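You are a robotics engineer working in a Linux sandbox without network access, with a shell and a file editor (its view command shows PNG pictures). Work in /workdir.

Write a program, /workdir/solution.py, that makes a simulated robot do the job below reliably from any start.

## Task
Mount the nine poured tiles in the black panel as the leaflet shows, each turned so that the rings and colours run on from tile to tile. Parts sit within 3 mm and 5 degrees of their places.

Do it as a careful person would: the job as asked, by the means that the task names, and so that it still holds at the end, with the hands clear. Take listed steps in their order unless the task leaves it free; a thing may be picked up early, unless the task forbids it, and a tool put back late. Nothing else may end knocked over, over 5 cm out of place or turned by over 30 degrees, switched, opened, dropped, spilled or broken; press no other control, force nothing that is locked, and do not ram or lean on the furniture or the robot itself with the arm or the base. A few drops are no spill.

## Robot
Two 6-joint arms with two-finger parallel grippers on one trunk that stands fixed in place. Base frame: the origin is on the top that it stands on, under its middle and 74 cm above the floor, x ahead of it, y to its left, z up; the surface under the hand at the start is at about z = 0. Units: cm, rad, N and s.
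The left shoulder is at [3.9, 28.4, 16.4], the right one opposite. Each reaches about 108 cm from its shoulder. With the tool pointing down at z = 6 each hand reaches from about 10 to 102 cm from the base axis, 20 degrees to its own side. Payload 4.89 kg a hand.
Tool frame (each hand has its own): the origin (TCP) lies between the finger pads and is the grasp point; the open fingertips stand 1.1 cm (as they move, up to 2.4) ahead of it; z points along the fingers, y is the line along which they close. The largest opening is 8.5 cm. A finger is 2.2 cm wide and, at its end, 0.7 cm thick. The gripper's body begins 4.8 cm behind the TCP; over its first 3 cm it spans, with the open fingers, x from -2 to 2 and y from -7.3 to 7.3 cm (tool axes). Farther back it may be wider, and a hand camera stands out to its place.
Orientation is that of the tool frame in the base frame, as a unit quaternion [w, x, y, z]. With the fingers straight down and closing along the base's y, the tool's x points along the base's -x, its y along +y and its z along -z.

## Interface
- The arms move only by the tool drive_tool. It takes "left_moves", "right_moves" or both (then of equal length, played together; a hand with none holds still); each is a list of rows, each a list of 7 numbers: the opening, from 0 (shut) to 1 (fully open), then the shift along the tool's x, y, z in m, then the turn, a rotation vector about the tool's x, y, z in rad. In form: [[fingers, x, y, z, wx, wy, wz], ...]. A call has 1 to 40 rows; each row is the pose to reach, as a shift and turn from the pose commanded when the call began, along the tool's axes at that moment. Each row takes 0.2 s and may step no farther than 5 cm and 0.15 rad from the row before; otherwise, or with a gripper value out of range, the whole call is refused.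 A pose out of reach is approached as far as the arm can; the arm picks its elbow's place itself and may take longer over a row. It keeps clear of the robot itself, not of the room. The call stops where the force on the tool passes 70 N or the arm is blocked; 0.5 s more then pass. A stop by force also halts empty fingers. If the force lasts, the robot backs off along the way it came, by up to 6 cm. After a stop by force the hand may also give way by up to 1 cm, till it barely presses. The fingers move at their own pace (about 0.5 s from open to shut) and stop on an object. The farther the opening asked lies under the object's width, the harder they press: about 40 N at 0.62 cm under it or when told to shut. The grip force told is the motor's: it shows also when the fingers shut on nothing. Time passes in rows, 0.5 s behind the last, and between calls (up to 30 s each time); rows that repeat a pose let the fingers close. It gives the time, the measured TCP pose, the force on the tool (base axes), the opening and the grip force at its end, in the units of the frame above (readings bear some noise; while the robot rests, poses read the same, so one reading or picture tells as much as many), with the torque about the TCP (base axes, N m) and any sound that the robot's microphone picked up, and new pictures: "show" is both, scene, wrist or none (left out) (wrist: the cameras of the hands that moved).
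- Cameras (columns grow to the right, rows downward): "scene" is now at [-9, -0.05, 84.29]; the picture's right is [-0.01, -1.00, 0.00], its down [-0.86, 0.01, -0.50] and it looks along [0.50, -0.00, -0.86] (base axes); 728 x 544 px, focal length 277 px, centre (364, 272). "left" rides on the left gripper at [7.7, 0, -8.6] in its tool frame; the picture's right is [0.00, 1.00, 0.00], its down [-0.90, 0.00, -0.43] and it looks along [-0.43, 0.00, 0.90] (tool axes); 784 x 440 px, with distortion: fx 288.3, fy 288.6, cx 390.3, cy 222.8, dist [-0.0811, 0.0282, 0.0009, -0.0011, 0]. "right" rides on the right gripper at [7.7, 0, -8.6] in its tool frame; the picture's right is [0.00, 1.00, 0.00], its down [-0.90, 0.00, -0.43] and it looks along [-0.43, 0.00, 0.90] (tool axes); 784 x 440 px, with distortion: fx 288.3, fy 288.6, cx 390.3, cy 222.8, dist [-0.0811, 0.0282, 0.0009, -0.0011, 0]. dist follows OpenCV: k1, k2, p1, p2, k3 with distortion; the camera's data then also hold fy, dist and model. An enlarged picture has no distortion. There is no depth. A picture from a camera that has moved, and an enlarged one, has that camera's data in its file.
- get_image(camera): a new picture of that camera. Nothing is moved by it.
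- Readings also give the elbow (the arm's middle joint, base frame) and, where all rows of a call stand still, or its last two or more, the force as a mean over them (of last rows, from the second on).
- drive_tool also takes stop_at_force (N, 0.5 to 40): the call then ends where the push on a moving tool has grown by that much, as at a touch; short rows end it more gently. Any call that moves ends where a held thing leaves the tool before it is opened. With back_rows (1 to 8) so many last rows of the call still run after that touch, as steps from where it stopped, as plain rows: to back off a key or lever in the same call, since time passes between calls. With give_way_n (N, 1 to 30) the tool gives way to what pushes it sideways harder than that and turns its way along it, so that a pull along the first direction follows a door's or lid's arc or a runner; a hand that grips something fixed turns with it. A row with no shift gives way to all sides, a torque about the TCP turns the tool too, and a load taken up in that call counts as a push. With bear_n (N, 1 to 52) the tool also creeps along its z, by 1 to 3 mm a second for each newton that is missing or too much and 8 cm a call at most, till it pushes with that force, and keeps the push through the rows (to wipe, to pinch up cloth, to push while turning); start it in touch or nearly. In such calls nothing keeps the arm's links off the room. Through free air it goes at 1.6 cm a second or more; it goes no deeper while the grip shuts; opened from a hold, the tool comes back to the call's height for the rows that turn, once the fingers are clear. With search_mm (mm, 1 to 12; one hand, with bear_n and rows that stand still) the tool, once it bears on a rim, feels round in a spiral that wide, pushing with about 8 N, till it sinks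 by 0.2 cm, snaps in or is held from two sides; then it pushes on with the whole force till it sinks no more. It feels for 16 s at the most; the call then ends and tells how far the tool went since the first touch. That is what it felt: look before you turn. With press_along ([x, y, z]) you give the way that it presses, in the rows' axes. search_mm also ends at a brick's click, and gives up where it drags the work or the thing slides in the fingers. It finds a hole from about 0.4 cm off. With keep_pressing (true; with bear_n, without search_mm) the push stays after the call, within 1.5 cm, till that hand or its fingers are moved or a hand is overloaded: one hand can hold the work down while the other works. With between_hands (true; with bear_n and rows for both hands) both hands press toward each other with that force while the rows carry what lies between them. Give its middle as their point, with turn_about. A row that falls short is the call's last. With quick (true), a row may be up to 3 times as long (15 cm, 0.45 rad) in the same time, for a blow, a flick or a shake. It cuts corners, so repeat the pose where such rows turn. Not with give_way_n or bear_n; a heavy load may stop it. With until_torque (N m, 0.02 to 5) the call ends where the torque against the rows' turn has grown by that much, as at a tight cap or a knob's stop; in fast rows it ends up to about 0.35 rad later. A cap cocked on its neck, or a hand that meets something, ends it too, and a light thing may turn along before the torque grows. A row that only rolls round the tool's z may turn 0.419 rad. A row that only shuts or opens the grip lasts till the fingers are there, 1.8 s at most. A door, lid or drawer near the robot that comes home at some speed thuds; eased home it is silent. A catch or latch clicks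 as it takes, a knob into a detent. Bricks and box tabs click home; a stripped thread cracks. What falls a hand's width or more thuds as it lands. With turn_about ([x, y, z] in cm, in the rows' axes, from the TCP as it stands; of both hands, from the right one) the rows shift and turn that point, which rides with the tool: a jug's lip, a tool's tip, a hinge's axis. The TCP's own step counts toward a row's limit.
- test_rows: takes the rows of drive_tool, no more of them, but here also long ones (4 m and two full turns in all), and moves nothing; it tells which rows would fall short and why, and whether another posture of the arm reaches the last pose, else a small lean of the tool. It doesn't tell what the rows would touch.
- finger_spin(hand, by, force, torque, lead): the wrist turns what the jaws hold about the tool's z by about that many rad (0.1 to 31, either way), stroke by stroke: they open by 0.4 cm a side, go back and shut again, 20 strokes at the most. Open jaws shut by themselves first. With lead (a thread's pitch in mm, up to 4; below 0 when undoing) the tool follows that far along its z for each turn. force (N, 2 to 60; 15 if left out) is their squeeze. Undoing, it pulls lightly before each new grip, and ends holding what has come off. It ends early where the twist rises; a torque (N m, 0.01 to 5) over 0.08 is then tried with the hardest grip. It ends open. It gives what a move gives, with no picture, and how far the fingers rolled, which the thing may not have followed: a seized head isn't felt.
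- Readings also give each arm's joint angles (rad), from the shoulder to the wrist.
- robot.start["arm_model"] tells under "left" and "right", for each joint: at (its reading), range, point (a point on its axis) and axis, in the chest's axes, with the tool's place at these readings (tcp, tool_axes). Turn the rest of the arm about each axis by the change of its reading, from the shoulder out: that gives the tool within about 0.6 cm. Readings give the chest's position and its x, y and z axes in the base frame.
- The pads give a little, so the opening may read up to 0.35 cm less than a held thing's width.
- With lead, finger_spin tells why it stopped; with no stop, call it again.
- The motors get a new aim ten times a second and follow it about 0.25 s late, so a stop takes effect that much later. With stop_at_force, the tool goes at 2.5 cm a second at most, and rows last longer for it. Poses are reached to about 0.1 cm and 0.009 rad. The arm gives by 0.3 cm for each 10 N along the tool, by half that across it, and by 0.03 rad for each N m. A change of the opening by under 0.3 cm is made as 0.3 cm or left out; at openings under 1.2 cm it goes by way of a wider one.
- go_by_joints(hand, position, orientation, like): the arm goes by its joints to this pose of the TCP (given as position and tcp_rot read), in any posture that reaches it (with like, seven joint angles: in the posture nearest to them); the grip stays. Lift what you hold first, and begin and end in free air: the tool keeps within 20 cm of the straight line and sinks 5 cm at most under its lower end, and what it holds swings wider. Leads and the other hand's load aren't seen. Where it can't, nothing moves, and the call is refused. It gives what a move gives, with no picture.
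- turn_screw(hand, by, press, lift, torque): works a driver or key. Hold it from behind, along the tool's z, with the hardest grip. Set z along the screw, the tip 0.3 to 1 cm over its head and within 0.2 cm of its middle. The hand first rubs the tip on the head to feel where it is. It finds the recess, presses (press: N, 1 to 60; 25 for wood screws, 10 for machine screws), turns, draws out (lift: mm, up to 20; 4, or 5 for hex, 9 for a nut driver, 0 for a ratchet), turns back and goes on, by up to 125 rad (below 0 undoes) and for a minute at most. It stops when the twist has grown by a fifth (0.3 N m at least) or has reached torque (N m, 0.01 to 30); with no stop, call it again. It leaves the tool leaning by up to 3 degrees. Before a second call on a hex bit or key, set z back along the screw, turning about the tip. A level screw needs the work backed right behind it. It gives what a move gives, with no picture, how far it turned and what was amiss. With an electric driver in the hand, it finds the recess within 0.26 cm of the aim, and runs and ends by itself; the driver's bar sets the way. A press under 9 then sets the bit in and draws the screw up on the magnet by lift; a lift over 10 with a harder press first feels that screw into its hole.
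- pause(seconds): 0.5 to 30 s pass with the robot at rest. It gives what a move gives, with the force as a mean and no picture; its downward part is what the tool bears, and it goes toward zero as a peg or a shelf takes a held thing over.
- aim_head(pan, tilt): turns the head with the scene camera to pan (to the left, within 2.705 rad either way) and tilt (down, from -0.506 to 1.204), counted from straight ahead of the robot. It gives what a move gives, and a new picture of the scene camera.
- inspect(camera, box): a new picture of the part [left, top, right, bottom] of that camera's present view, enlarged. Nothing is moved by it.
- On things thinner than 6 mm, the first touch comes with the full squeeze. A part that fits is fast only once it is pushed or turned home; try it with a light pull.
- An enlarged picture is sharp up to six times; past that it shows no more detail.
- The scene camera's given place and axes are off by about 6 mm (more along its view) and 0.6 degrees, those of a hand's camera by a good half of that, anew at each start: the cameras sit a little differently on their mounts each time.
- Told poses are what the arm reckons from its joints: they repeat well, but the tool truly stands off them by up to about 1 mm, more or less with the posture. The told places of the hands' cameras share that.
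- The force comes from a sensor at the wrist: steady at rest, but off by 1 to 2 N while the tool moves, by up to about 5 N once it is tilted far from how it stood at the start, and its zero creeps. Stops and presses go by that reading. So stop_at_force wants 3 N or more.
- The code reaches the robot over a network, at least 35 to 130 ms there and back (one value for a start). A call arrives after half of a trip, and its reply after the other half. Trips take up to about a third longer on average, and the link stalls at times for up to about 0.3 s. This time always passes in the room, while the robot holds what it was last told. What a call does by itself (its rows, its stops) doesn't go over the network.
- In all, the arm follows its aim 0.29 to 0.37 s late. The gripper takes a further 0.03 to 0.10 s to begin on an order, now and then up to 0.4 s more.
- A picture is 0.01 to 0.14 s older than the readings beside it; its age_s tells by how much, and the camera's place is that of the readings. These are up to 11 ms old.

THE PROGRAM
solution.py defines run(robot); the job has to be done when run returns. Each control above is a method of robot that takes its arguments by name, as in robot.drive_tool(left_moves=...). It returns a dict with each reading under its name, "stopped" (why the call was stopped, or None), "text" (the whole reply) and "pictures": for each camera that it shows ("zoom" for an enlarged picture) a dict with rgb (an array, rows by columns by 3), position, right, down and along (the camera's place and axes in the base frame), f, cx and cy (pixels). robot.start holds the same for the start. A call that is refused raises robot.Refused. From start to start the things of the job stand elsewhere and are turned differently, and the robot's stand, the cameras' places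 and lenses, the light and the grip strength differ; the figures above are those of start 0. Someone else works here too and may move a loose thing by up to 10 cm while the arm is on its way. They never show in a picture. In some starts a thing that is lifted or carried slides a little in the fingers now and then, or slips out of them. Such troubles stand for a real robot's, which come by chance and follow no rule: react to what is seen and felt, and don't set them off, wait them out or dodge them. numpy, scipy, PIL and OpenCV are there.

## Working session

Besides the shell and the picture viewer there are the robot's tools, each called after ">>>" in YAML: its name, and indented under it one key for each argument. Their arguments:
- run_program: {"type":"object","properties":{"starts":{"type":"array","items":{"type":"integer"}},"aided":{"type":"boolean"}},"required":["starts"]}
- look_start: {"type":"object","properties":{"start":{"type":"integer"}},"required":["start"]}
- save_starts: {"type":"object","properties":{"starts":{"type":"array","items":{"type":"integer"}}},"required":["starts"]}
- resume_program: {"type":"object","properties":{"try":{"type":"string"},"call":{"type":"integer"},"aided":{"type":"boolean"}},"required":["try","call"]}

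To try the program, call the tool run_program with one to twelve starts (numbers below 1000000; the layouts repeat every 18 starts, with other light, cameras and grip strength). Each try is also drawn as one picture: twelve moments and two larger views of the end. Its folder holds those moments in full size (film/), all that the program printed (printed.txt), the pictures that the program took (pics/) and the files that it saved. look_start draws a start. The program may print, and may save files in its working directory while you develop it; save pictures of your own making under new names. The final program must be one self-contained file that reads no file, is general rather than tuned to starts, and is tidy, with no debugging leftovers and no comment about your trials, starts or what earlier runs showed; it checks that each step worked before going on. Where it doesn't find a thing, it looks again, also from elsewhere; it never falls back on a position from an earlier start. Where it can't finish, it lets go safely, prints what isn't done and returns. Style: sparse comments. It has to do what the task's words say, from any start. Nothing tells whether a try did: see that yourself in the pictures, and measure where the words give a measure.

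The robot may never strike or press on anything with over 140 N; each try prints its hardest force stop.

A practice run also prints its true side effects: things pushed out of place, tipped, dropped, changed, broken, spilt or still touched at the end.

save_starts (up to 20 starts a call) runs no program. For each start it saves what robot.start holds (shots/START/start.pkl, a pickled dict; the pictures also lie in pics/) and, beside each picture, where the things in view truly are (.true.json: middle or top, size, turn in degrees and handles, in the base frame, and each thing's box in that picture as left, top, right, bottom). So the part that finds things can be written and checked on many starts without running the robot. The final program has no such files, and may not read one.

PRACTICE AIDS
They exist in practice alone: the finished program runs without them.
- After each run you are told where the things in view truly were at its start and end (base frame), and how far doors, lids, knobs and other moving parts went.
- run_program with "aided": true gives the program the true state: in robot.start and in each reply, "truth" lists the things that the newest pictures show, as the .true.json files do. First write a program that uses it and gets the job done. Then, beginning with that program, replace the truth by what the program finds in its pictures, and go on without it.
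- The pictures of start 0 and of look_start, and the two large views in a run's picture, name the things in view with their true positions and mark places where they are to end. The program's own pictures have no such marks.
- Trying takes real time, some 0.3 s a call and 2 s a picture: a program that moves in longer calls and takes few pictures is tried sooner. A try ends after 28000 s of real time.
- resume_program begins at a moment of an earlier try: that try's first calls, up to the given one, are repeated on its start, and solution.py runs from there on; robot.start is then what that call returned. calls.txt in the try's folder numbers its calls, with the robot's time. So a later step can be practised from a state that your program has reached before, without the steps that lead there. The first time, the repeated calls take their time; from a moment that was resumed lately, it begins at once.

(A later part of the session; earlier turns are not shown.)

>>> run_program:
  starts: [0]
  aided: true

```text
start 0: the program ran to its end; ended at 1 s after 6 calls; force stops 0; side effects: none; picture: runs/002_start0/film.png
truly, at the start (base frame, cm): mounting panel middle [33.9, -0.8, 1.5], turned 174.0 degrees; blue poured tile middle [19.1, 21.0, 1.4], turned -72.0 degrees; purple poured tile middle [43.7, -25.8, 1.4], turned 106.0 degrees; pink poured tile middle [28.3, 27.1, 1.4], turned -25.0 degrees; teal poured tile middle [41.1, -17.2, 1.4], turned -174.0 degrees; white poured tile middle [20.9, -18.9, 1.4], turned -127.0 degrees; red poured tile middle [44.1, 16.9, 1.4], turned -125.0 degrees; green poured tile middle [16.0, -30.2, 1.1], turned -4.0 degrees; yellow poured tile middle [30.1, 16.2, 1.4], turned 97.0 degrees; orange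 poured tile middle [31.6, -22.7, 1.4], turned 109.0 degrees; leaflet middle [62.8, -1.0, 13.3], turned -90.0 degrees; tile work board middle [32.8, -0.6, 0.3], turned -86.0 degrees
truly, at the end (base frame, cm): mounting panel middle [33.9, -0.8, 1.5], turned 174.0 degrees; blue poured tile middle [19.1, 21.0, 1.4], turned -72.0 degrees; purple poured tile middle [43.7, -25.8, 1.4], turned 106.0 degrees; pink poured tile middle [28.3, 27.1, 1.4], turned -25.0 degrees; teal poured tile middle [41.1, -17.2, 1.4], turned -174.0 degrees; white poured tile middle [20.9, -18.9, 1.4], turned -127.0 degrees; red poured tile middle [44.1, 16.9, 1.4], turned -125.0 degrees; green poured tile middle [16.0, -30.2, 1.1], turned -4.0 degrees; yellow poured tile middle [30.1, 16.2, 1.4], turned 97.0 degrees; orange poured tile middle [31.6, -22.7, 1.4], turned 109.0 degrees; leaflet middle [62.8, -1.0, 13.3], turned -90.0 degrees; tile work board middle [32.8, -0.6, 0.3], turned -86.0 degrees
 3)}
3.77 times; it has an f, cx and cy of its own
{'position': array([44.2 , 21.44, 34.04]), 'right': array([ 0.    ,  1.    , -0.0016]), 'down': array([9.024e-01, 7.000e-04, 4.309e-01]), 'along': array([ 0.4309, -0.0014, -0.9024]), 'f': 1088.3, 'cx': 569.5, 'cy': 757.8, 'age_s': 0.024, 'rgb': (443, 784, 3)}
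dict_keys(['stopped', 'text', '2.57 times; it has an f, cx and cy of its own', 'truth', 'pictures'])
[{'name': 'mounting panel', 'centre': [33.9, -0.8, 1.5], 'size': [21.2, 21.2, 1.7], 'yaw': 174.0, 'tilt': 0, 'foot_top_z': [0.6, 2.3]}, {'name': 'blue poured tile', 'centre': [19.1, 21.0, 1.4], 'size': [5.0, 5.0, 1.5], 'yaw': -72.0, 'tilt': 0, 'foot_top_z': [0.6, 2.1]}, {'name': 'purple poured tile', 'centre': [43.7, -25.8, 1.4], 'size': [5.0, 5.0, 1.5], 'yaw': 106.0, 'tilt': 0, 'foot_top_z': [0.6, 2.1]}, {'name': 'pink poured tile', 'centre': [28.3, 27.1, 1.4], 'size': [5.0, 5.0, 1.5], 'yaw': -25.0, 'tilt': 0, 'foot_top_z': [0.6, 2.1]}, {'name': 'teal poured tile', 'centre': [41.1, -17.2, 1.4], 'size': [5.0, 5.0, 1.5], 'yaw': -174.0, 'tilt': 0, 'foot_top_z': [0.6, 2.1]}, {'name': 'white poured tile', 'centre': [20.9, -18.9, 1.4], 'size': [5.0, 5.0, 1.5], 'yaw': -127.0, 'tilt': 0, 'foot_top_z': [0.6, 2.1]}, {'name': 'red poured tile', 'centre': [44.1, 16.9, 1.4], 'size': [5.0, 5.0, 1.5], 'yaw': -125.0, 'tilt': 0, 'foot_top_z': [0.6, 2.1]}, {'name': 'green poured tile', 'centre': [16.0, -30.2, 1.1], 'size': [5.0, 5.0, 1.5], 'yaw': -4.0, 'tilt': 8, 'foot_top_z': [0.0, 2.2]}, {'name': 'yellow poured tile', 'centre': [30.1, 16.2, 1.4], 'size': [5.0, 5.0, 1.5], 'yaw': 97.0, 'tilt': 0, 'foot_top_z': [0.6, 2.1]}, {'name': 'orange poured tile', 'centre': [31.6, -22.7, 1.4], 'size': [5.0, 5.0, 1.5], 'yaw': 109.0, 'tilt': 0, 'foot_top_z': [0.6, 2.1]}, {'name': 'leaflet', 'centre': [62.8, -1.0, 13.3], 'size': [42.0, 19.3, 26.5], 'yaw': -90.0, 'tilt': 0, 'foot_top_z': [0.0, 26.5]}, {'name': 'tile work board', 'centre': [32.8, -0.6, 0.3], 'size': [76.0, 33.5, 0.6], 'yaw': -86.0, 'tilt': 0, 'foot_top_z': [0.0, 0.6]}]
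['Refused', '__class__', '__delattr__', '__dict__', '__dir__', '__doc__', '__eq__', '__firstlineno__', '__format__', '__ge__', '__getattr__', '__getattribute__', '__getstate__', '__gt__', '__hash__', '__init__', '__init_subclass__', '__le__', '__lt__', '__module__', '__ne__', '__new__', '__reduce__', '__reduce_ex__', '__repr__', '__setattr__', '__sizeof__', '__static_attributes__', '__str__', '__subclasshook__', '__weakref__', '_answer', '_n', 'start']
```

>>> look_start:
  start: 4

```text
time_s: 0.0
left_position: [54.52, 13.35, 28.56]
left_tcp_rot: [-0.001, 0.002, 1.0, 0.0]
left_wrist_force: [0.0, 0.0, 0.0]
left_moment: [0.0, 0.0, 0.0]
left_grip_width: 8.51
left_grasp_force: 0.0
left_joint angles: [0.293, 0.141, 0.0, 1.576, 1.716, 1.571, 0.288]
left_elbow: [11.51, 39.59, 58.49]
right_position: [52.32, -34.05, 30.61]
right_tcp_rot: [-0.001, 0.001, 1.0, 0.0]
right_wrist_force: [0.0, 0.0, 0.0]
right_moment: [0.0, 0.0, 0.0]
right_grip_width: 8.51
right_grasp_force: 0.1
right_joint angles: [-0.119, -0.093, 0.0, 1.763, 1.667, 1.571, -0.117]
right_elbow: [2.22, -40.79, 58.7]
chest position: [0.02, -0.0, 16.4]
chest axes: [[1.0, 0.0004, 0.0], [-0.0004, 1.0, 0.0], [0.0, 0.0, 1.0]]
head pan, tilt: [0.047, 1.152]
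pictures: runs/003_start4/pics/000_scene.png, runs/003_start4/pics/000_right.png, runs/003_start4/pics/000_left.png
```

```bash
cd /workdir; ls -R runs/002_start0; cat runs/002_start0/printed.txt | cut -c1-400; cat runs/002_start0/calls.txt
```

```text
runs/002_start0:
calls.txt
film
film.png
pics
printed.txt
solution.py

runs/002_start0/film:
00_0s.png
01_0s.png
02_0s.png
03_0s.png
04_0s.png
05_0s.png
06_1s.png
07_1s.png
08_1s.png
09_1s.png
10_1s.png
11_1s.png

runs/002_start0/pics:
000_left.json
000_left.png
000_right.json
000_right.png
000_scene.json
000_scene.png
001_zoom.json
001_zoom.png
002_zoom.json
002_zoom.png
003_zoom.json
003_zoom.png
004_zoom.json
004_zoom.png
005_zoom.json
005_zoom.png
006_zoom.json
006_zoom.png
4.85 times; it has an f, cx and cy of its own
{'position': array([-9.000e+00, -5.000e-02,  8.429e+01]), 'right': array([-0.0059, -1.    ,  0.    ]), 'down': array([-0.8633,  0.0051, -0.5046]), 'along': array([ 0.5046, -0.003 , -0.8633]), 'f': 1342.4, 'cx': 359.1, 'cy': 633.6, 'age_s': 0.033, 'rgb': (544, 728, 3)}
4.73 times; it has an f, cx and cy of its own
{'position': array([ 48.26, -25.3 ,  41.6 ]), 'right': array([-0.0011,  1.    , -0.0012]), 'down': array([0.9025, 0.0015, 0.4307]), 'along': array([ 4.307e-01, -6.000e-04, -9.025e-01]), 'f': 1362.4, 'cx': -94.7, 'cy': 504.0, 'age_s': 0.042, 'rgb': (443, 784, 3)}
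3.77 times; it has an f, cx and cy of its own
{'position': array([44.2 , 21.44, 34.04]), 'right': array([ 0.    ,  1.    , -0.0016]), 'down': array([9.024e-01, 7.000e-04, 4.309e-01]), 'along': array([ 0.4309, -0.0014, -0.9024]), 'f': 1088.3, 'cx': 569.5, 'cy': 757.8, 'age_s': 0.024, 'rgb': (443, 784, 3)}
dict_keys(['stopped', 'text', '2.57 times; it has an f, cx and cy of its own', 'truth', 'pictures'])
[{'name': 'mounting panel', 'centre': [33.9, -0.8, 1.5], 'size': [21.2, 21.2, 1.7], 'yaw': 174.0, 'tilt': 0, 'foot_top_z': [0.6, 2.3]}, {'name': 'blue poured tile', 'centre': [19.1, 21.0, 1.4], 'size': [5.0, 5.0, 1.5], 'yaw': -72.0, 'tilt': 0, 'foot_top_z': [0.6, 2.1]}, {'name': 'purple poured tile', 'centre': [43.7, -25.8, 1.4], 'size': [5.0, 5.0, 1.5], 'yaw': 106.0, 'tilt': 0, 'foot_top_z': [0.6
['Refused', '__class__', '__delattr__', '__dict__', '__dir__', '__doc__', '__eq__', '__firstlineno__', '__format__', '__ge__', '__getattr__', '__getattribute__', '__getstate__', '__gt__', '__hash__', '__init__', '__init_subclass__', '__le__', '__lt__', '__module__', '__ne__', '__new__', '__reduce__', '__reduce_ex__', '__repr__', '__setattr__', '__sizeof__', '__static_attributes__', '__str__', '__s
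1 0.1 s inspect
2 0.2 s inspect
3 0.3 s inspect
4 0.4 s inspect
5 0.5 s inspect
6 0.6 s inspect
```

View /workdir/runs/002_start0/film.png

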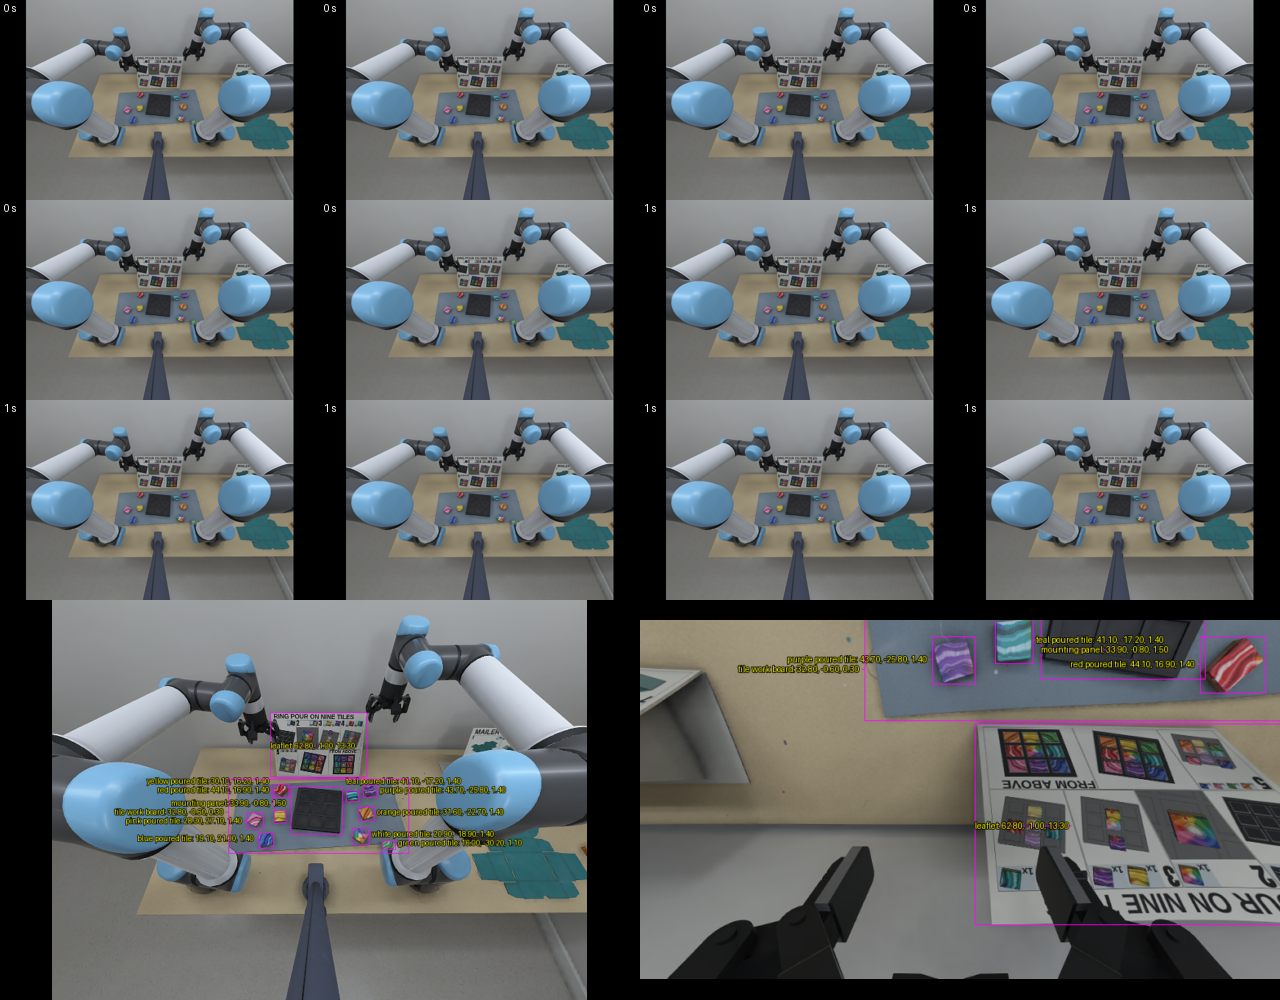

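View /workdir/runs/002_start0/pics/001_zoom.png

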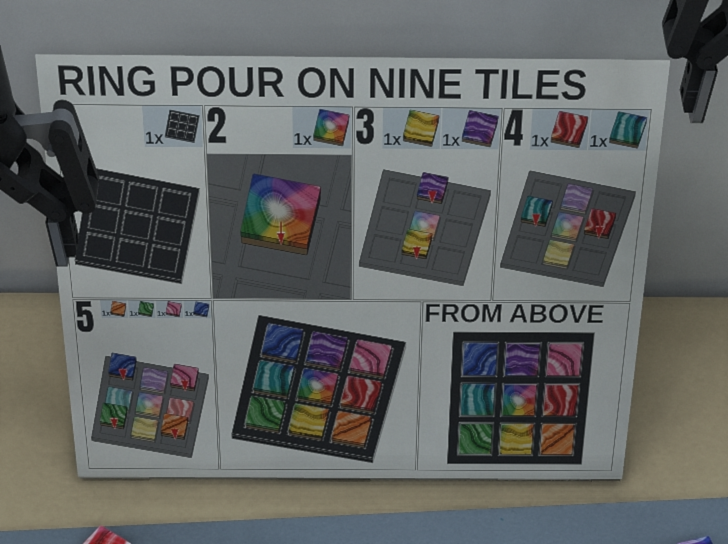

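View /workdir/runs/002_start0/pics/002_zoom.png

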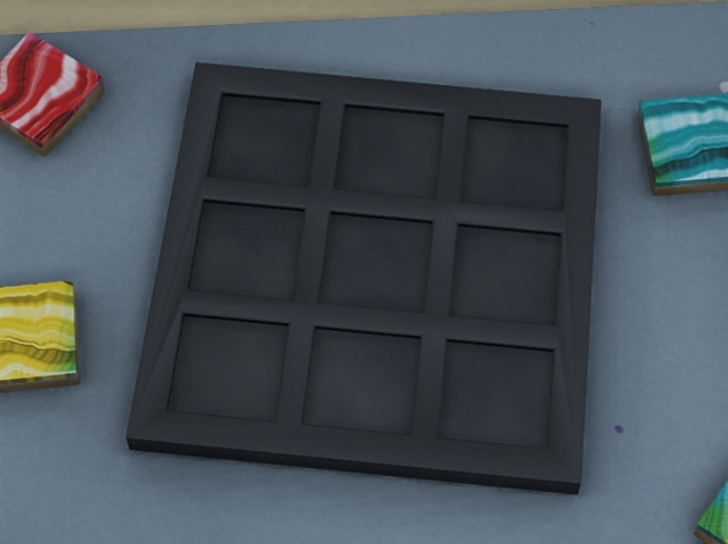

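View /workdir/runs/002_start0/pics/003_zoom.png

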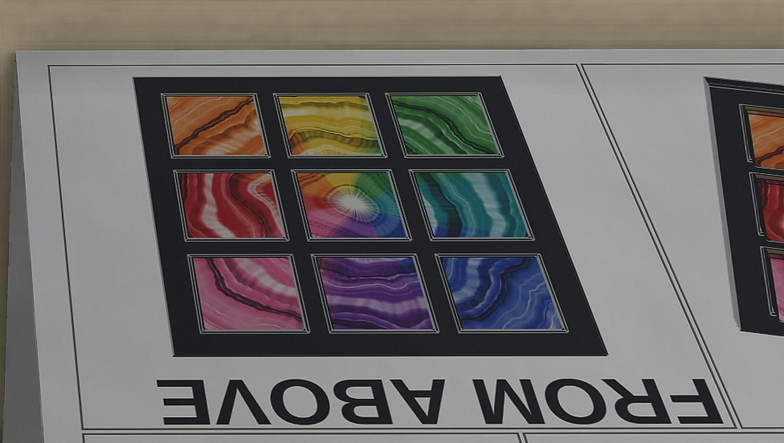

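View /workdir/runs/002_start0/pics/005_zoom.png

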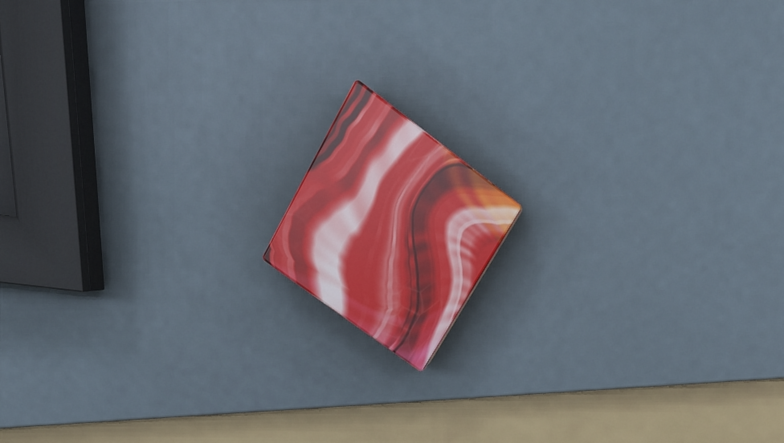

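View /workdir/runs/002_start0/pics/006_zoom.png

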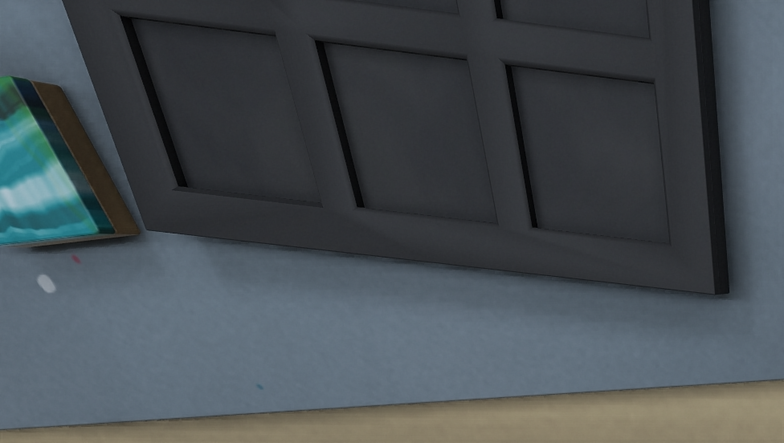

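```bash
mkdir -p /workdir/dev; cd /workdir/dev; cat > base.py <<'EOF'
import numpy as np, cv2, pickle
from scipy.spatial.transform import Rotation as Rot

def down(yaw):
    """tool pointing down; yaw = heading of tool x (camera side) in base"""
    c, s = np.cos(yaw), np.sin(yaw)
    return np.array([[c, s, 0], [s, -c, 0], [0, 0, -1.0]])

class Bot:
    def __init__(s, robot):
        s.r = robot; s.last = robot.start; s.grip = {'left': 1.0, 'right': 1.0}
    def pose(s, h):
        q = s.last[h + '_tcp_rot']
        return np.array(s.last[h + '_position'], float), Rot.from_quat([q[1], q[2], q[3], q[0]]).as_matrix()
    def rows(s, h, way, grip=None, step=4.0, turn=0.13):
        p0, R0 = s.pose(h); g = s.grip[h] if grip is None else grip
        rows = []; pa, Ra = p0, R0
        for p, R in way:
            p = np.array(p, float)
            w = Rot.from_matrix(Ra.T @ R).as_rotvec()
            n = int(max(1, np.ceil(np.linalg.norm(p - pa) / step), np.ceil(np.linalg.norm(w) / turn)))
            for i in range(1, n + 1):
                pi = pa + (p - pa) * i / n; Ri = Ra @ Rot.from_rotvec(w * i / n).as_matrix()
                rows.append([g, *(R0.T @ (pi - p0) / 100), *Rot.from_matrix(R0.T @ Ri).as_rotvec()])
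            pa, Ra = p, R
        return [[float(v) for v in r] for r in rows]
    def go(s, h, way, grip=None, step=4.0, turn=0.13, **kw):
        rows = s.rows(h, way, grip, step, turn)
        if grip is not None: s.grip[h] = grip
        s.last = s.r.drive_tool(**{h + '_moves': rows}, **kw)
        if s.last['stopped']: print('STOPPED', s.last['stopped'])
        return s.last
    def test(s, h, way):
        return s.r.test_rows(**{h + '_moves': s.rows(h, way, None, 1000, 1.5)})
EOF
cat > ex1.py <<'EOF'
def run(robot):
    b = Bot(robot); log = []
    def shot(h, box=None):
        r = robot.inspect(camera=h, box=box) if box else robot.get_image(camera=h)
        p = list(r['pictures'].values())[0]
        log.append(dict(hand=h, pose=b.pose(h), pic=p, joints=b.last[h + '_joint angles']))
        return r
    r = b.go('right', [((45, -40, 33), down(np.pi))])
    print(r['text'])
    r = b.go('left', [((45, 21, 30), down(np.pi)), ((38, 0, 14), down(np.pi))])
    print(r['text'])
    r = shot('left'); print(r['text'])
    shot('left', [0, 0, 784, 440])
    shot('left', [200, 0, 590, 300])
    for yaw in (np.pi / 2, 0.2):
        r = b.go('left', [((34 - 4 * np.cos(yaw), -1 - 4 * np.sin(yaw), 14), down(yaw))]); print(r['left_joint angles'], r['left_position'])
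        shot('left', [0, 0, 784, 440])
    r = b.go('left', [((25, 0, 25), down(0.2))]); print(r['left_joint angles'], r['left_position'])
    shot('left', [0, 0, 784, 440])
    r = b.go('left', [((25, 15, 25), down(0.8))]); print(r['left_joint angles'], r['left_position'])
    shot('left', [0, 0, 784, 440])
    for p, yaw in [((11.5, 1.5, 3), 0.8), ((11.5, 1.5, 3), 2.5),((6, 12.5, 3), 2.5),((2, -16, 3), 2.5),((16, 30, 3), 2.5), ((5, 0, 3), 0.8)]:
        r = b.test('left', [((p[0], p[1], 25), down(yaw)), (p, down(yaw))]); print(p, yaw, r['text'], r.keys())
    pickle.dump(log, open('log.pkl', 'wb'))
    import os; print(os.getcwd())
EOF
cat base.py ex1.py > ../solution.py
```

```text
(no output)
```

>>> run_program:
  starts: [0]
  aided: true

```text
start 0: the program ran to its end; ended at 15 s after 19 calls; force stops 0; side effects: none; picture: runs/004_start0/film.png
truly, at the start (base frame, cm): mounting panel middle [33.9, -0.8, 1.5], turned 174.0 degrees; blue poured tile middle [19.1, 21.0, 1.4], turned -72.0 degrees; purple poured tile middle [43.7, -25.8, 1.4], turned 106.0 degrees; pink poured tile middle [28.3, 27.1, 1.4], turned -25.0 degrees; teal poured tile middle [41.1, -17.2, 1.4], turned -174.0 degrees; white poured tile middle [20.9, -18.9, 1.4], turned -127.0 degrees; red poured tile middle [44.1, 16.9, 1.4], turned -125.0 degrees; green poured tile middle [16.0, -30.2, 1.1], turned -4.0 degrees; yellow poured tile middle [30.1, 16.2, 1.4], turned 97.0 degrees; orange poured tile middle [31.6, -22.7, 1.4], turned 109.0 degrees; leaflet middle [62.8, -1.0, 13.3], turned -90.0 degrees; tile work board middle [32.8, -0.6, 0.3], turned -86.0 degrees
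truly, at the end (base frame, cm): mounting panel middle [33.9, -0.8, 1.5], turned 174.0 degrees; blue poured tile middle [19.1, 21.0, 1.4], turned -72.0 degrees; purple poured tile middle [43.7, -25.8, 1.4], turned 106.0 degrees; pink poured tile middle [28.3, 27.1, 1.4], turned -25.0 degrees; teal poured tile middle [41.1, -17.2, 1.4], turned -174.0 degrees; white poured tile middle [20.9, -18.9, 1.4], turned -127.0 degrees; red poured tile middle [44.1, 16.9, 1.4], turned -125.0 degrees; green poured tile middle [16.0, -30.2, 1.1], turned -4.0 degrees; yellow poured tile middle [30.1, 16.2, 1.4], turned 97.0 degrees; orange poured tile middle [31.6, -22.7, 1.4], turned 109.0 degrees; tile work board middle [32.8, -0.6, 0.3], turned -86.0 degrees; leaflet middle [62.8, -1.0, 13.3], turned -90.0 degrees
ion: [0.0, 0.01, 16.41]
chest axes: [[1.0, -0.0001, 0.0], [0.0001, 1.0, 0.0], [0.0, 0.0, 1.0]]
head pan, tilt: [-0.005, 1.042]
time_s: 4.6
left_position: [38.0, -0.03, 13.99]
left_tcp_rot: [0.0, 0.0, 1.0, 0.002]
left_wrist_force: [0.6, -0.8, -0.3]
left_moment: [0.12, 0.09, 0.01]
left_grip_width: 8.51
left_grasp_force: 0.0
left_joint angles: [0.665, 0.176, 0.0, 1.93, 2.105, 1.574, 0.665]
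left_elbow: [11.38, 36.8, 58.2]
right_position: [44.96, -39.97, 33.0]
right_tcp_rot: [0.0, 0.0, 1.0, 0.0]
right_wrist_force: [0.4, 0.0, -0.1]
right_moment: [-0.01, 0.06, 0.03]
right_grip_width: 8.51
right_grasp_force: 0.1
right_joint angles: [-0.298, -0.3, 0.0, 1.866, 1.566, 1.571, -0.298]
right_elbow: [-5.81, -37.59, 57.01]
left joints allow a turn about the tool's z of: [3.665, -2.269]
chest position: [0.0, 0.01, 16.41]
chest axes: [[1.0, 0.0, 0.0], [0.0, 1.0, 0.0], [0.0, 0.0, 1.0]]
head pan, tilt: [-0.005, 1.042]
taken
[0.785, 0.216, 0.0, 1.881, 2.1, 1.571, -0.785] [34.04, -4.98, 14.04]
[0.798, 0.112, 0.0, 2.007, 2.117, 1.571, -2.145] [30.09, -1.82, 14.01]
[0.852, -0.098, 0.0, 1.915, 1.82, 1.571, -2.089] [24.91, 0.1, 24.97]
[0.539, -0.457, 0.0, 2.166, 1.714, 1.567, -1.798] [24.98, 14.94, 24.96]
(11.5, 1.5, 3) 0.8 every row is in reach dict_keys(['stopped', 'text', 'every row is in reach', 'truth', 'pictures'])
(11.5, 1.5, 3) 2.5 every row is in reach dict_keys(['stopped', 'text', 'every row is in reach', 'truth', 'pictures'])
(6, 12.5, 3) 2.5 every row is in reach dict_keys(['stopped', 'text', 'every row is in reach', 'truth', 'pictures'])
(2, -16, 3) 2.5 left hand would fall short: row 2, 3 (row 2: the arm would meet the other arm; short by 5.0 cm and 0.209 rad; no clear posture reaches the last pose from here; it does with the tool turned by [-0.209, 0.157, 0.0] rad about the base axes) dict_keys(['stopped', 'text', 'left hand would fall short', 'truth', 'pictures'])
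(16, 30, 3) 2.5 left hand would fall short: row 3 (row 3: the arm would meet the robot's body; short by 21.4 cm and 0.0 rad; no clear posture reaches the last pose from here; it does with the tool turned by [0.314, 0.419, 0.0] rad about the base axes) dict_keys(['stopped', 'text', 'left hand would fall short', 'truth', 'pictures'])
(5, 0, 3) 0.8 left hand would fall short: row 2 (row 2: the arm would meet the robot's body; short by 7.6 cm and 0.0 rad; no clear posture reaches the last pose from here) dict_keys(['stopped', 'text', 'left hand would fall short', 'truth', 'pictures'])
/workdir/runs/004_start0
```

```bash
cd /workdir; ls runs/004_start0/pics | grep png; python3 -c "
import cv2,numpy as np,glob
fs=sorted(glob.glob('runs/004_start0/pics/*.png'))[3:]
ims=[cv2.resize(cv2.imread(f),(784,443)) for f in fs]
while len(ims)%2: ims.append(ims[0]*0)
cv2.imwrite('/tmp/m.png',np.vstack([np.hstack(ims[i:i+2]) for i in range(0,len(ims),2)]))
"
```

```text
000_left.png
000_right.png
000_scene.png
003_left.png
004_zoom.png
005_zoom.png
008_zoom.png
010_zoom.png
012_zoom.png
015_zoom.png
```

View /tmp/m.png

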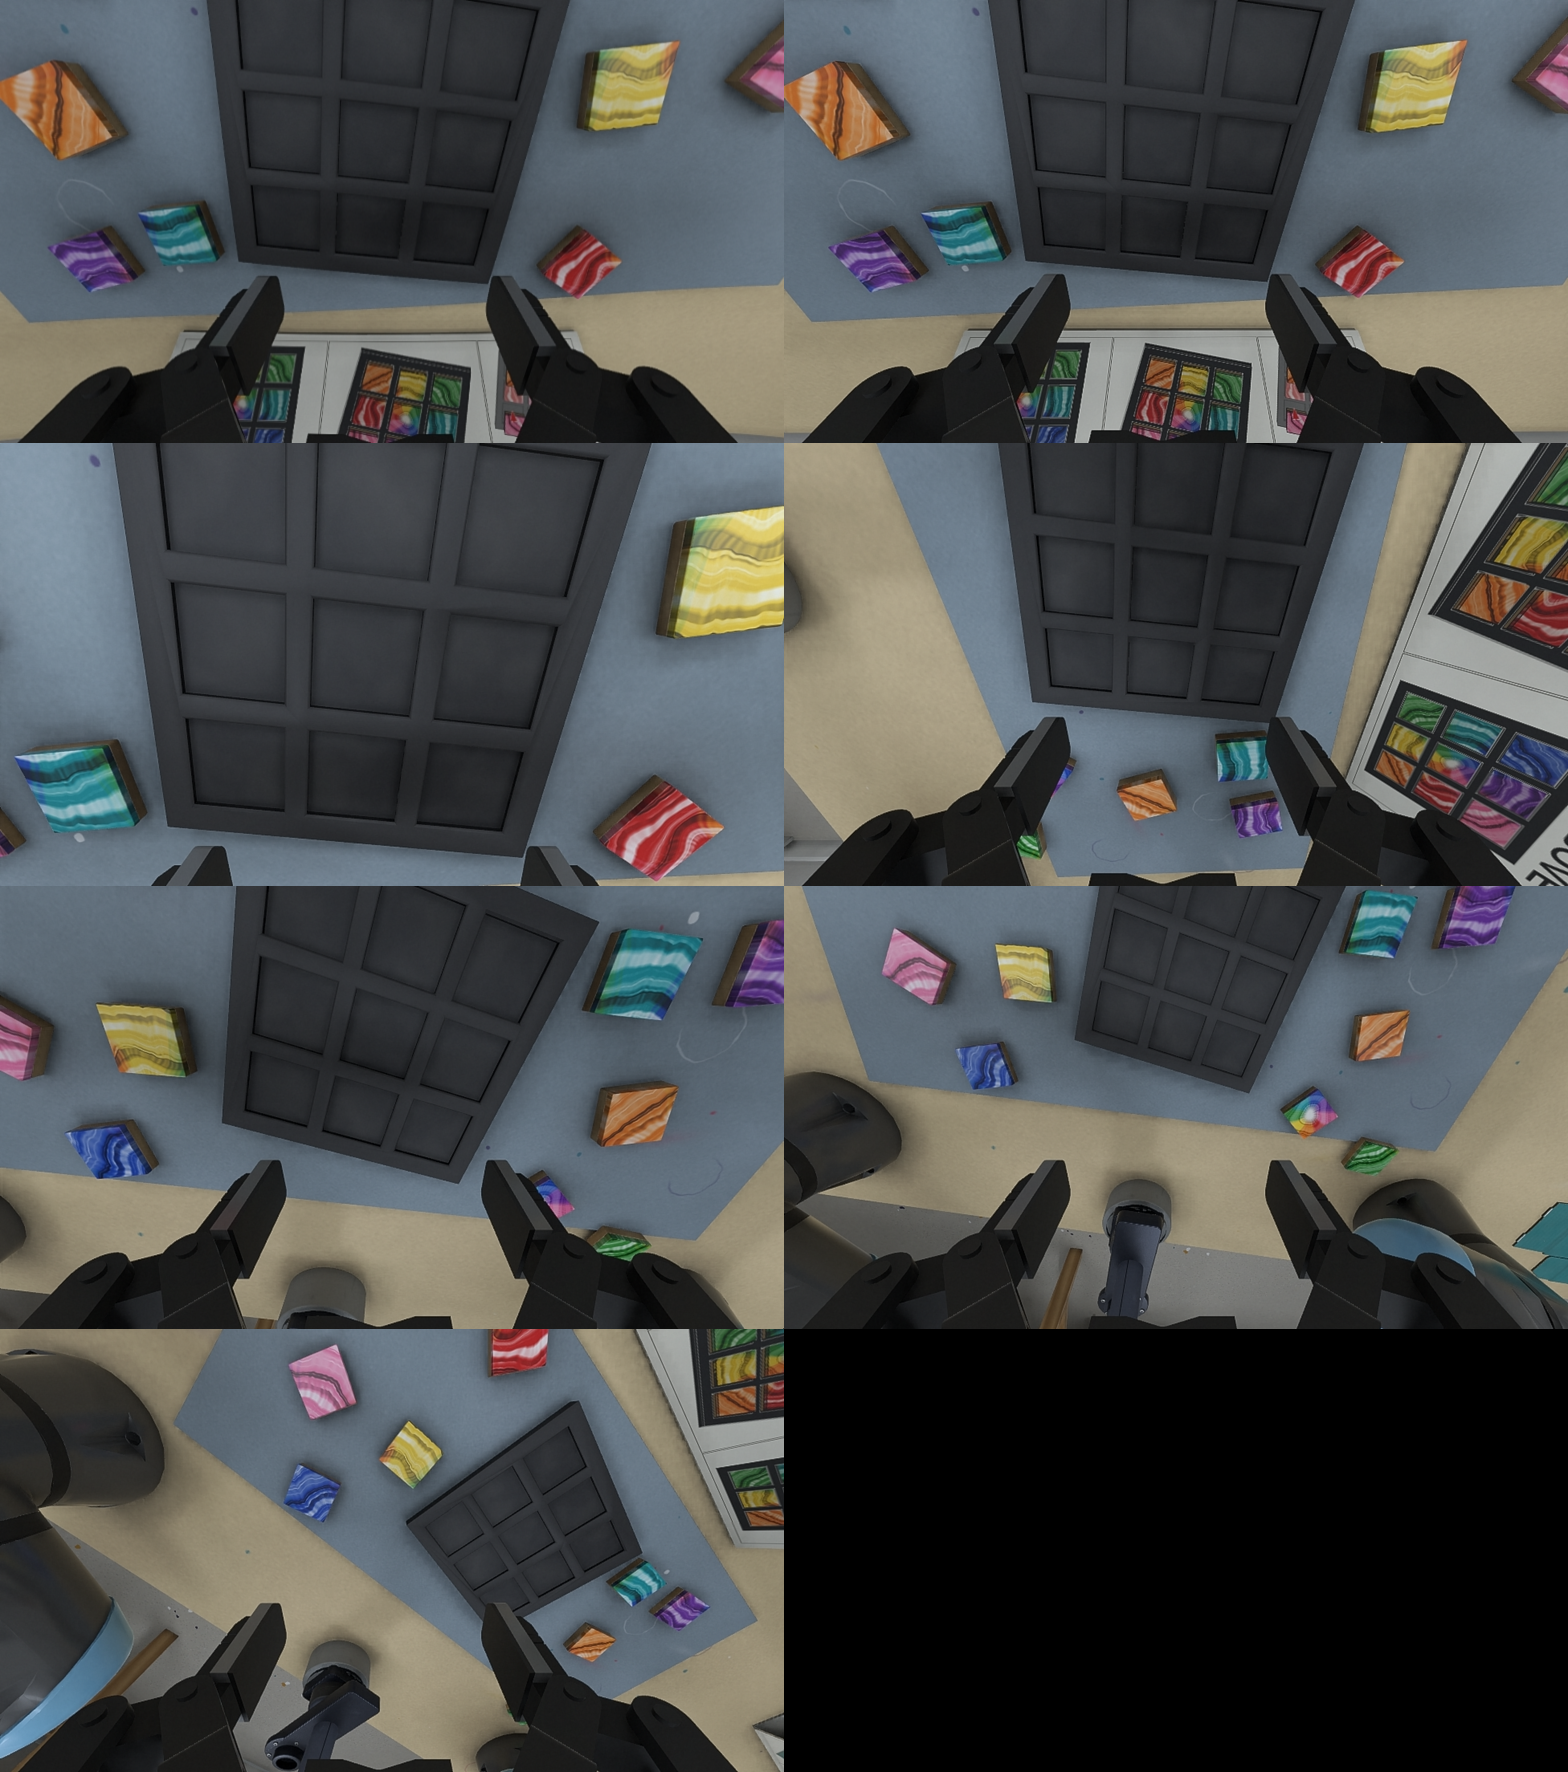

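```bash
cd /workdir/dev; cat > t1.py <<'EOF'
import pickle, numpy as np, cv2
log=pickle.load(open('../runs/004_start0/log.pkl','rb'))
def proj(p,X):
    d=X-p['position']; z=d@p['along']
    return np.stack([p['cx']+p['f']*(d@p['right'])/z,p['cy']+p['f']*(d@p['down'])/z],-1)
def rect(p,c,yaw,z,half,res):
    a=np.arange(-half,half,1/res)+0.5/res
    U,V=np.meshgrid(a,a)
    ex=np.array([np.cos(yaw),np.sin(yaw),0]);ey=np.array([-np.sin(yaw),np.cos(yaw),0])
    X=np.array([c[0],c[1],z])+U[...,None]*ex-V[...,None]*ey
    uv=proj(p,X).astype(np.float32)
    return cv2.remap(p['rgb'],uv[...,0]-.5,uv[...,1]-.5,cv2.INTER_CUBIC)
ims=[]
for i in (2,3,4,6):
    p=log[i]['pic']; print(p['f'],p['cx'],p['cy'],p['rgb'].shape,p['position'])
    im=rect(p,(33.9,-.8),np.radians(-96),1.6,12.5,30)
    im=np.clip(im*2.0,0,255).astype(np.uint8)
    for k in (-10.6,10.6):
        q=int((k+12.5)*30); cv2.line(im,(q,0),(q,750),(255,0,0));cv2.line(im,(0,q),(750,q),(255,0,0))
    ims.append(im)
cv2.imwrite('/tmp/m.png',np.vstack([np.hstack(ims[:2]),np.hstack(ims[2:])])[...,::-1])
EOF
python3 t1.py
```

```text
402.9 383.8 331.3 (443, 784, 3) [30.33 -0.   22.53]
274.4 388.8 225.1 (443, 784, 3) [34.04  2.76 22.58]
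274.4 388.8 225.1 (443, 784, 3) [37.64 -0.25 22.54]
274.4 388.8 225.1 (443, 784, 3) [30.32 20.57 33.52]
```

View /tmp/m.png

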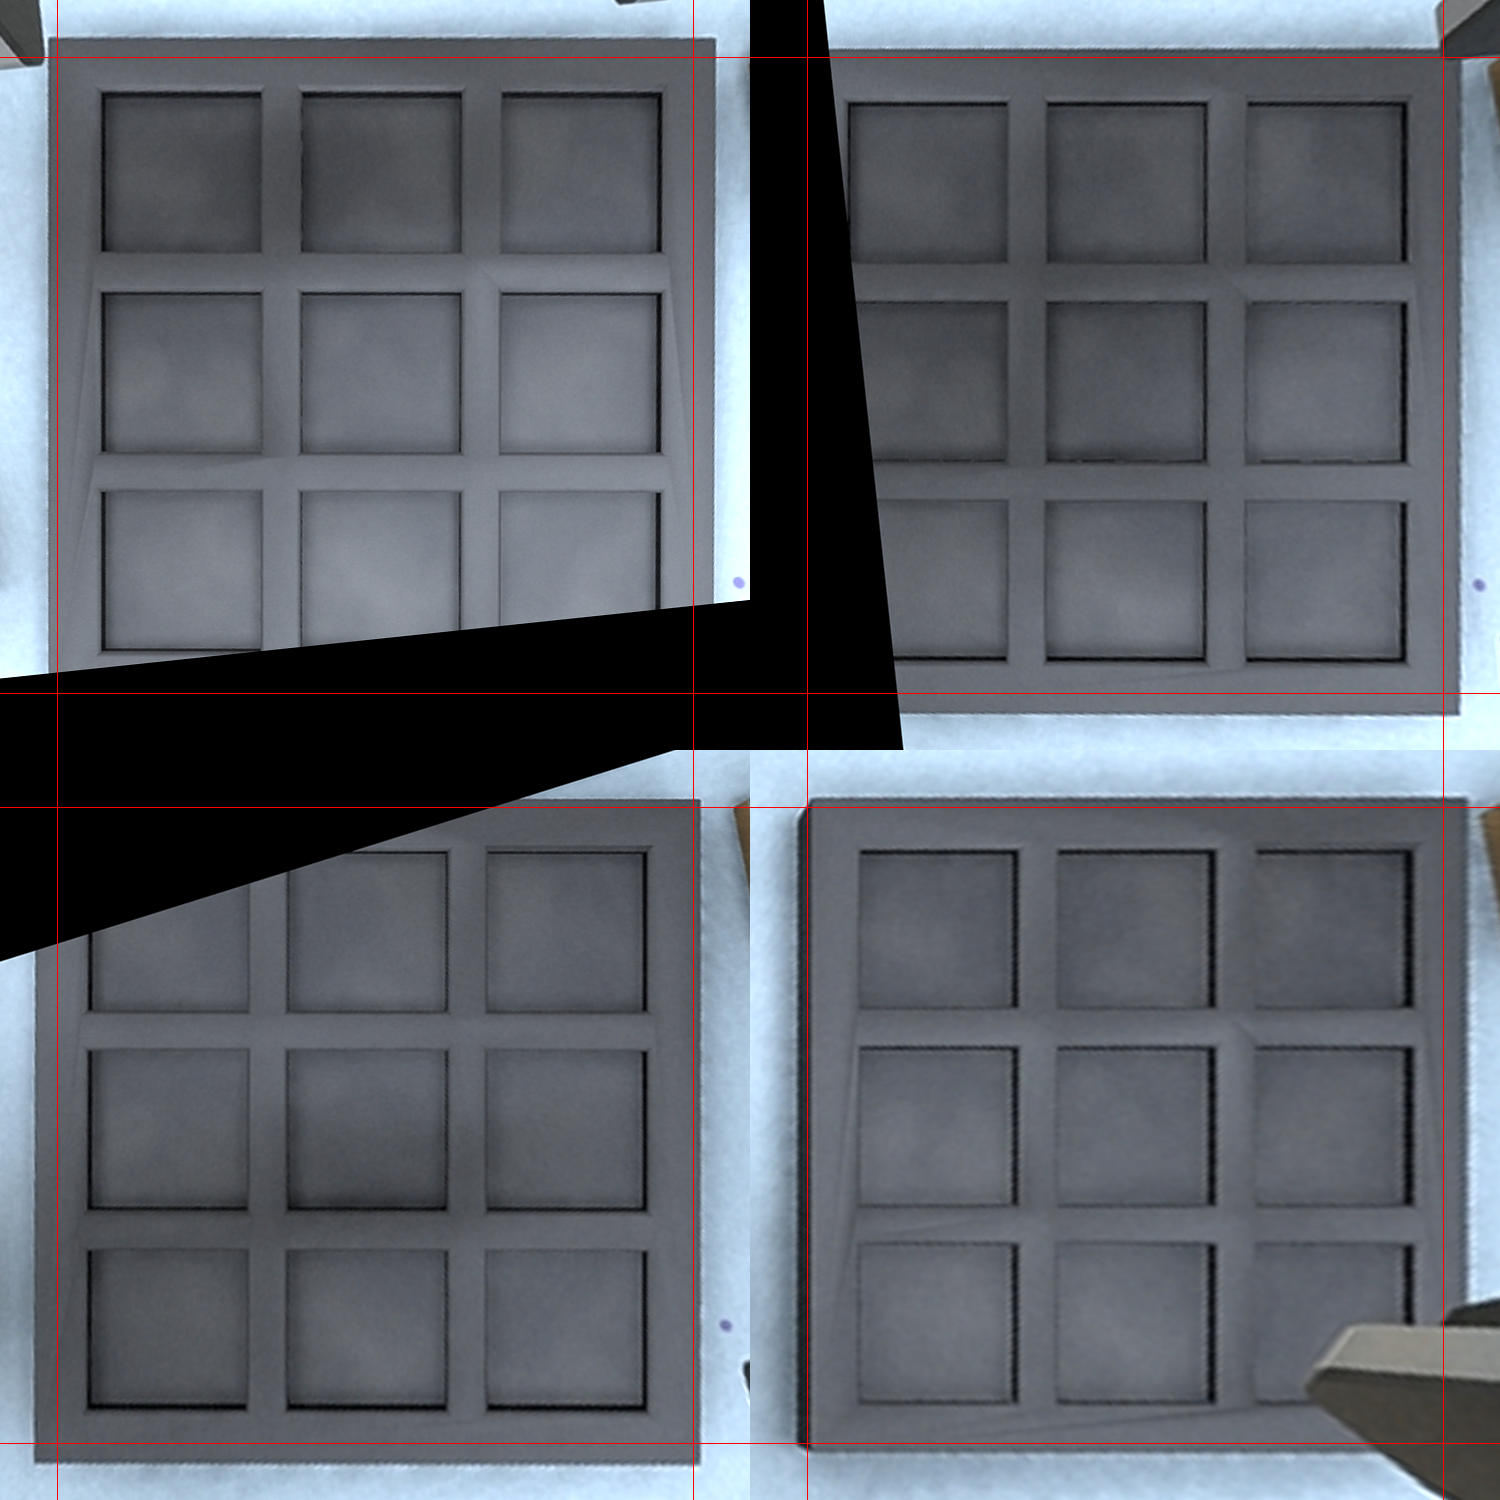

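```bash
cd /workdir/dev; cat > ex2.py <<'EOF'
def run(robot):
    b = Bot(robot); log = []
    def shot(h, box=None):
        r = robot.inspect(camera=h, box=box) if box else robot.get_image(camera=h)
        p = list(r['pictures'].values())[0]
        log.append(dict(hand=h, pose=b.pose(h), pic=p, joints=b.last[h + '_joint angles']))
        return r
    def say(t, r): print(t, r['time_s'], r['left_position'], r['left_tcp_rot'], r['left_wrist_force'], r['left_grip_width'], r['left_grasp_force'], r['stopped'])
    b.go('right', [((45, -40, 33), down(np.pi))])
    b.go('left', [((45, 21, 30), down(np.pi)), ((38, 27, 6), down(np.pi))])
    for w in (8.5, 6.5, 5.6, 5.0, 0.0):
        say('w', b.go('left', [((38, 27, 4.0), down(np.pi))]*3, grip=w/8.5))
        r = b.go('left', [((38, 27, 1.0), down(np.pi))], step=0.2, stop_at_force=4); say('touch %.1f' % w, r)
        say('up', b.go('left', [((38, 27, 4.0), down(np.pi))]))
    print(r['text'])
    Y = np.radians(97+90)
    b.go('left', [((38, 27, 8), down(np.pi)), ((30.1, 16.2, 8), down(Y))], grip=6.5/8.5)
    shot('left', [250, 100, 530, 380])
    say('down', b.go('left', [((30.1, 16.2, 3.1), down(Y))]))
    shot('left', [250, 200, 530, 440])
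    say('close', b.go('left', [((30.1, 16.2, 3.1), down(Y))], grip=4.3/8.5))
    shot('left', [250, 200, 530, 440])
    say('lift', b.go('left', [((30.1, 16.2, 6.5), down(Y))]))
    shot('left', [250, 200, 530, 440])
    Y = np.radians(174)
    c = np.array([33.9, -0.8]) + 6.33 * np.array([np.cos(Y), np.sin(Y)])
    say('over', b.go('left', [((*c, 6.5), down(Y))]))
    shot('left', [0, 0, 784, 440])
    shot('left', [250, 100, 530, 440])
    shot('left', [330, 100, 450, 220])
    say('over', b.go('left', [((*c, 5.3), down(Y))]))
    shot('left', [200, 100, 580, 440])
    r = b.go('left', [((*c, 3.5), down(Y))], step=0.15, stop_at_force=5); say('in', r); print(r['text'])
    shot('left', [200, 100, 580, 440])
    say('open', b.go('left', [b.pose('left')], grip=5.4/8.5))
    say('up', b.go('left', [((*c, 9), down(Y))]))
    r = shot('left', [200, 100, 580, 440])
    print([t for t in r['truth'] if 'yellow' in t['name']], c)
    pickle.dump(log, open('log.pkl', 'wb'))
EOF
cat base.py ex2.py > ../solution.py
```

```text
(no output)
```

>>> run_program:
  starts: [0]
  aided: true

```text
start 0: the program ran to its end; ended at 44 s after 36 calls; force stops 1, the hardest at 70 N; side effects: none; picture: runs/005_start0/film.png
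truly, at the start (base frame, cm): mounting panel middle [33.9, -0.8, 1.5], turned 174.0 degrees; blue poured tile middle [19.1, 21.0, 1.4], turned -72.0 degrees; purple poured tile middle [43.7, -25.8, 1.4], turned 106.0 degrees; pink poured tile middle [28.3, 27.1, 1.4], turned -25.0 degrees; teal poured tile middle [41.1, -17.2, 1.4], turned -174.0 degrees; white poured tile middle [20.9, -18.9, 1.4], turned -127.0 degrees; red poured tile middle [44.1, 16.9, 1.4], turned -125.0 degrees; green poured tile middle [16.0, -30.2, 1.1], turned -4.0 degrees; yellow poured tile middle [30.1, 16.2, 1.4], turned 97.0 degrees; orange poured tile middle [31.6, -22.7, 1.4], turned 109.0 degrees; leaflet middle [62.8, -1.0, 13.3], turned -90.0 degrees; tile work board middle [32.8, -0.6, 0.3], turned -86.0 degrees
truly, at the end (base frame, cm): mounting panel middle [33.9, -0.8, 1.5], turned 174.0 degrees; blue poured tile middle [19.1, 21.0, 1.4], turned -72.0 degrees; purple poured tile middle [43.7, -25.8, 1.4], turned 106.0 degrees; pink poured tile middle [28.3, 27.1, 1.4], turned -25.0 degrees; teal poured tile middle [41.1, -17.2, 1.4], turned -174.0 degrees; white poured tile middle [20.9, -18.9, 1.4], turned -127.0 degrees; red poured tile middle [44.1, 16.9, 1.4], turned -125.0 degrees; yellow poured tile middle [27.5, -0.1, 2.6], turned 84.0 degrees; orange poured tile middle [31.6, -22.7, 1.4], turned 109.0 degrees; tile work board middle [32.8, -0.6, 0.3], turned -86.0 degrees; leaflet middle [62.8, -1.0, 13.3], turned -90.0 degrees
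est position: [0.0, 0.01, 16.41]
chest axes: [[1.0, 0.0, 0.0], [0.0, 1.0, 0.0], [0.0, 0.0, 1.0]]
head pan, tilt: [-0.005, 1.042]
stops so far: 1, the hardest at 70 N
stopped in row 8 (left hand): the force on the tool passed its limit at 70 N (the readings are from after the stop); the commanded pose is now the measured one
down 32.6 [30.13, 16.18, 3.09] [-0.002, -0.063, 0.998, 0.0] [0.1, 0.0, 0.0] 6.51 0.1 None
close 34.3 [30.11, 16.19, 3.09] [0.003, -0.063, 0.998, 0.0] [0.3, -0.1, 0.7] 5.0 38.9 None
lift 35.4 [30.05, 16.21, 6.45] [-0.002, -0.058, 0.998, 0.0] [0.3, 0.0, -0.9] 5.0 39.0 None
over 37.2 [27.71, -0.12, 6.63] [0.001, 0.051, 0.999, 0.001] [-0.2, 0.6, -0.4] 5.0 39.2 None
over 38.5 [27.6, -0.16, 5.25] [0.0, 0.051, 0.999, -0.002] [0.7, 0.0, 0.1] 5.0 39.2 None
STOPPED stopped in row 9 (left hand): the force on the tool changed by as much as was asked; the commanded pose now lies on the row's line, as far along as the tool got
in 41.0 [27.57, -0.14, 4.42] [0.0, 0.052, 0.999, 0.0] [0.5, 0.2, 1.0] 5.0 38.4 stopped in row 9 (left hand): the force on the tool changed by as much as was asked; the commanded pose now lies on the row's line, as far along as the tool got
time_s: 41.0
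left_position: [27.57, -0.14, 4.42]
left_tcp_rot: [0.0, 0.052, 0.999, 0.0]
left_wrist_force: [0.5, 0.2, 1.0]
left_moment: [-0.02, 0.05, 0.0]
left_grip_width: 5.0
left_grasp_force: 38.4
left_joint angles: [0.81, 0.22, 0.0, 2.192, 2.412, 1.571, 0.705]
left_elbow: [11.91, 34.79, 57.89]
right_position: [44.95, -39.94, 33.0]
right_tcp_rot: [0.0, 0.0, 1.0, 0.0]
right_wrist_force: [0.2, 0.1, 0.0]
right_moment: [0.0, 0.04, 0.03]
right_grip_width: 8.51
right_grasp_force: 0.1
right_joint angles: [-0.298, -0.3, 0.0, 1.866, 1.566, 1.571, -0.298]
right_elbow: [-5.8, -37.59, 57.01]
left joints allow a turn about the tool's z of: [3.665, -2.269]
chest position: [0.0, 0.01, 16.41]
chest axes: [[1.0, 0.0, 0.0], [0.0, 1.0, 0.0], [0.0, 0.0, 1.0]]
head pan, tilt: [-0.005, 1.042]
stops so far: 1, the hardest at 70 N
stopped in row 9 (left hand): the force on the tool changed by as much as was asked; the commanded pose now lies on the row's line, as far along as the tool got
open 42.8 [27.57, -0.14, 4.41] [0.0, 0.052, 0.999, 0.0] [0.4, 0.5, 0.0] 5.37 0.0 None
up 44.0 [27.6, -0.15, 8.98] [0.0, 0.052, 0.999, 0.0] [0.4, 0.3, -0.4] 5.4 0.0 None
[{'name': 'yellow poured tile', 'centre': [27.5, -0.1, 2.6], 'size': [5.0, 5.0, 1.5], 'yaw': 84.0, 'tilt': 0, 'foot_top_z': [1.8, 3.3]}] [27.6046764  -0.13833483]
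```

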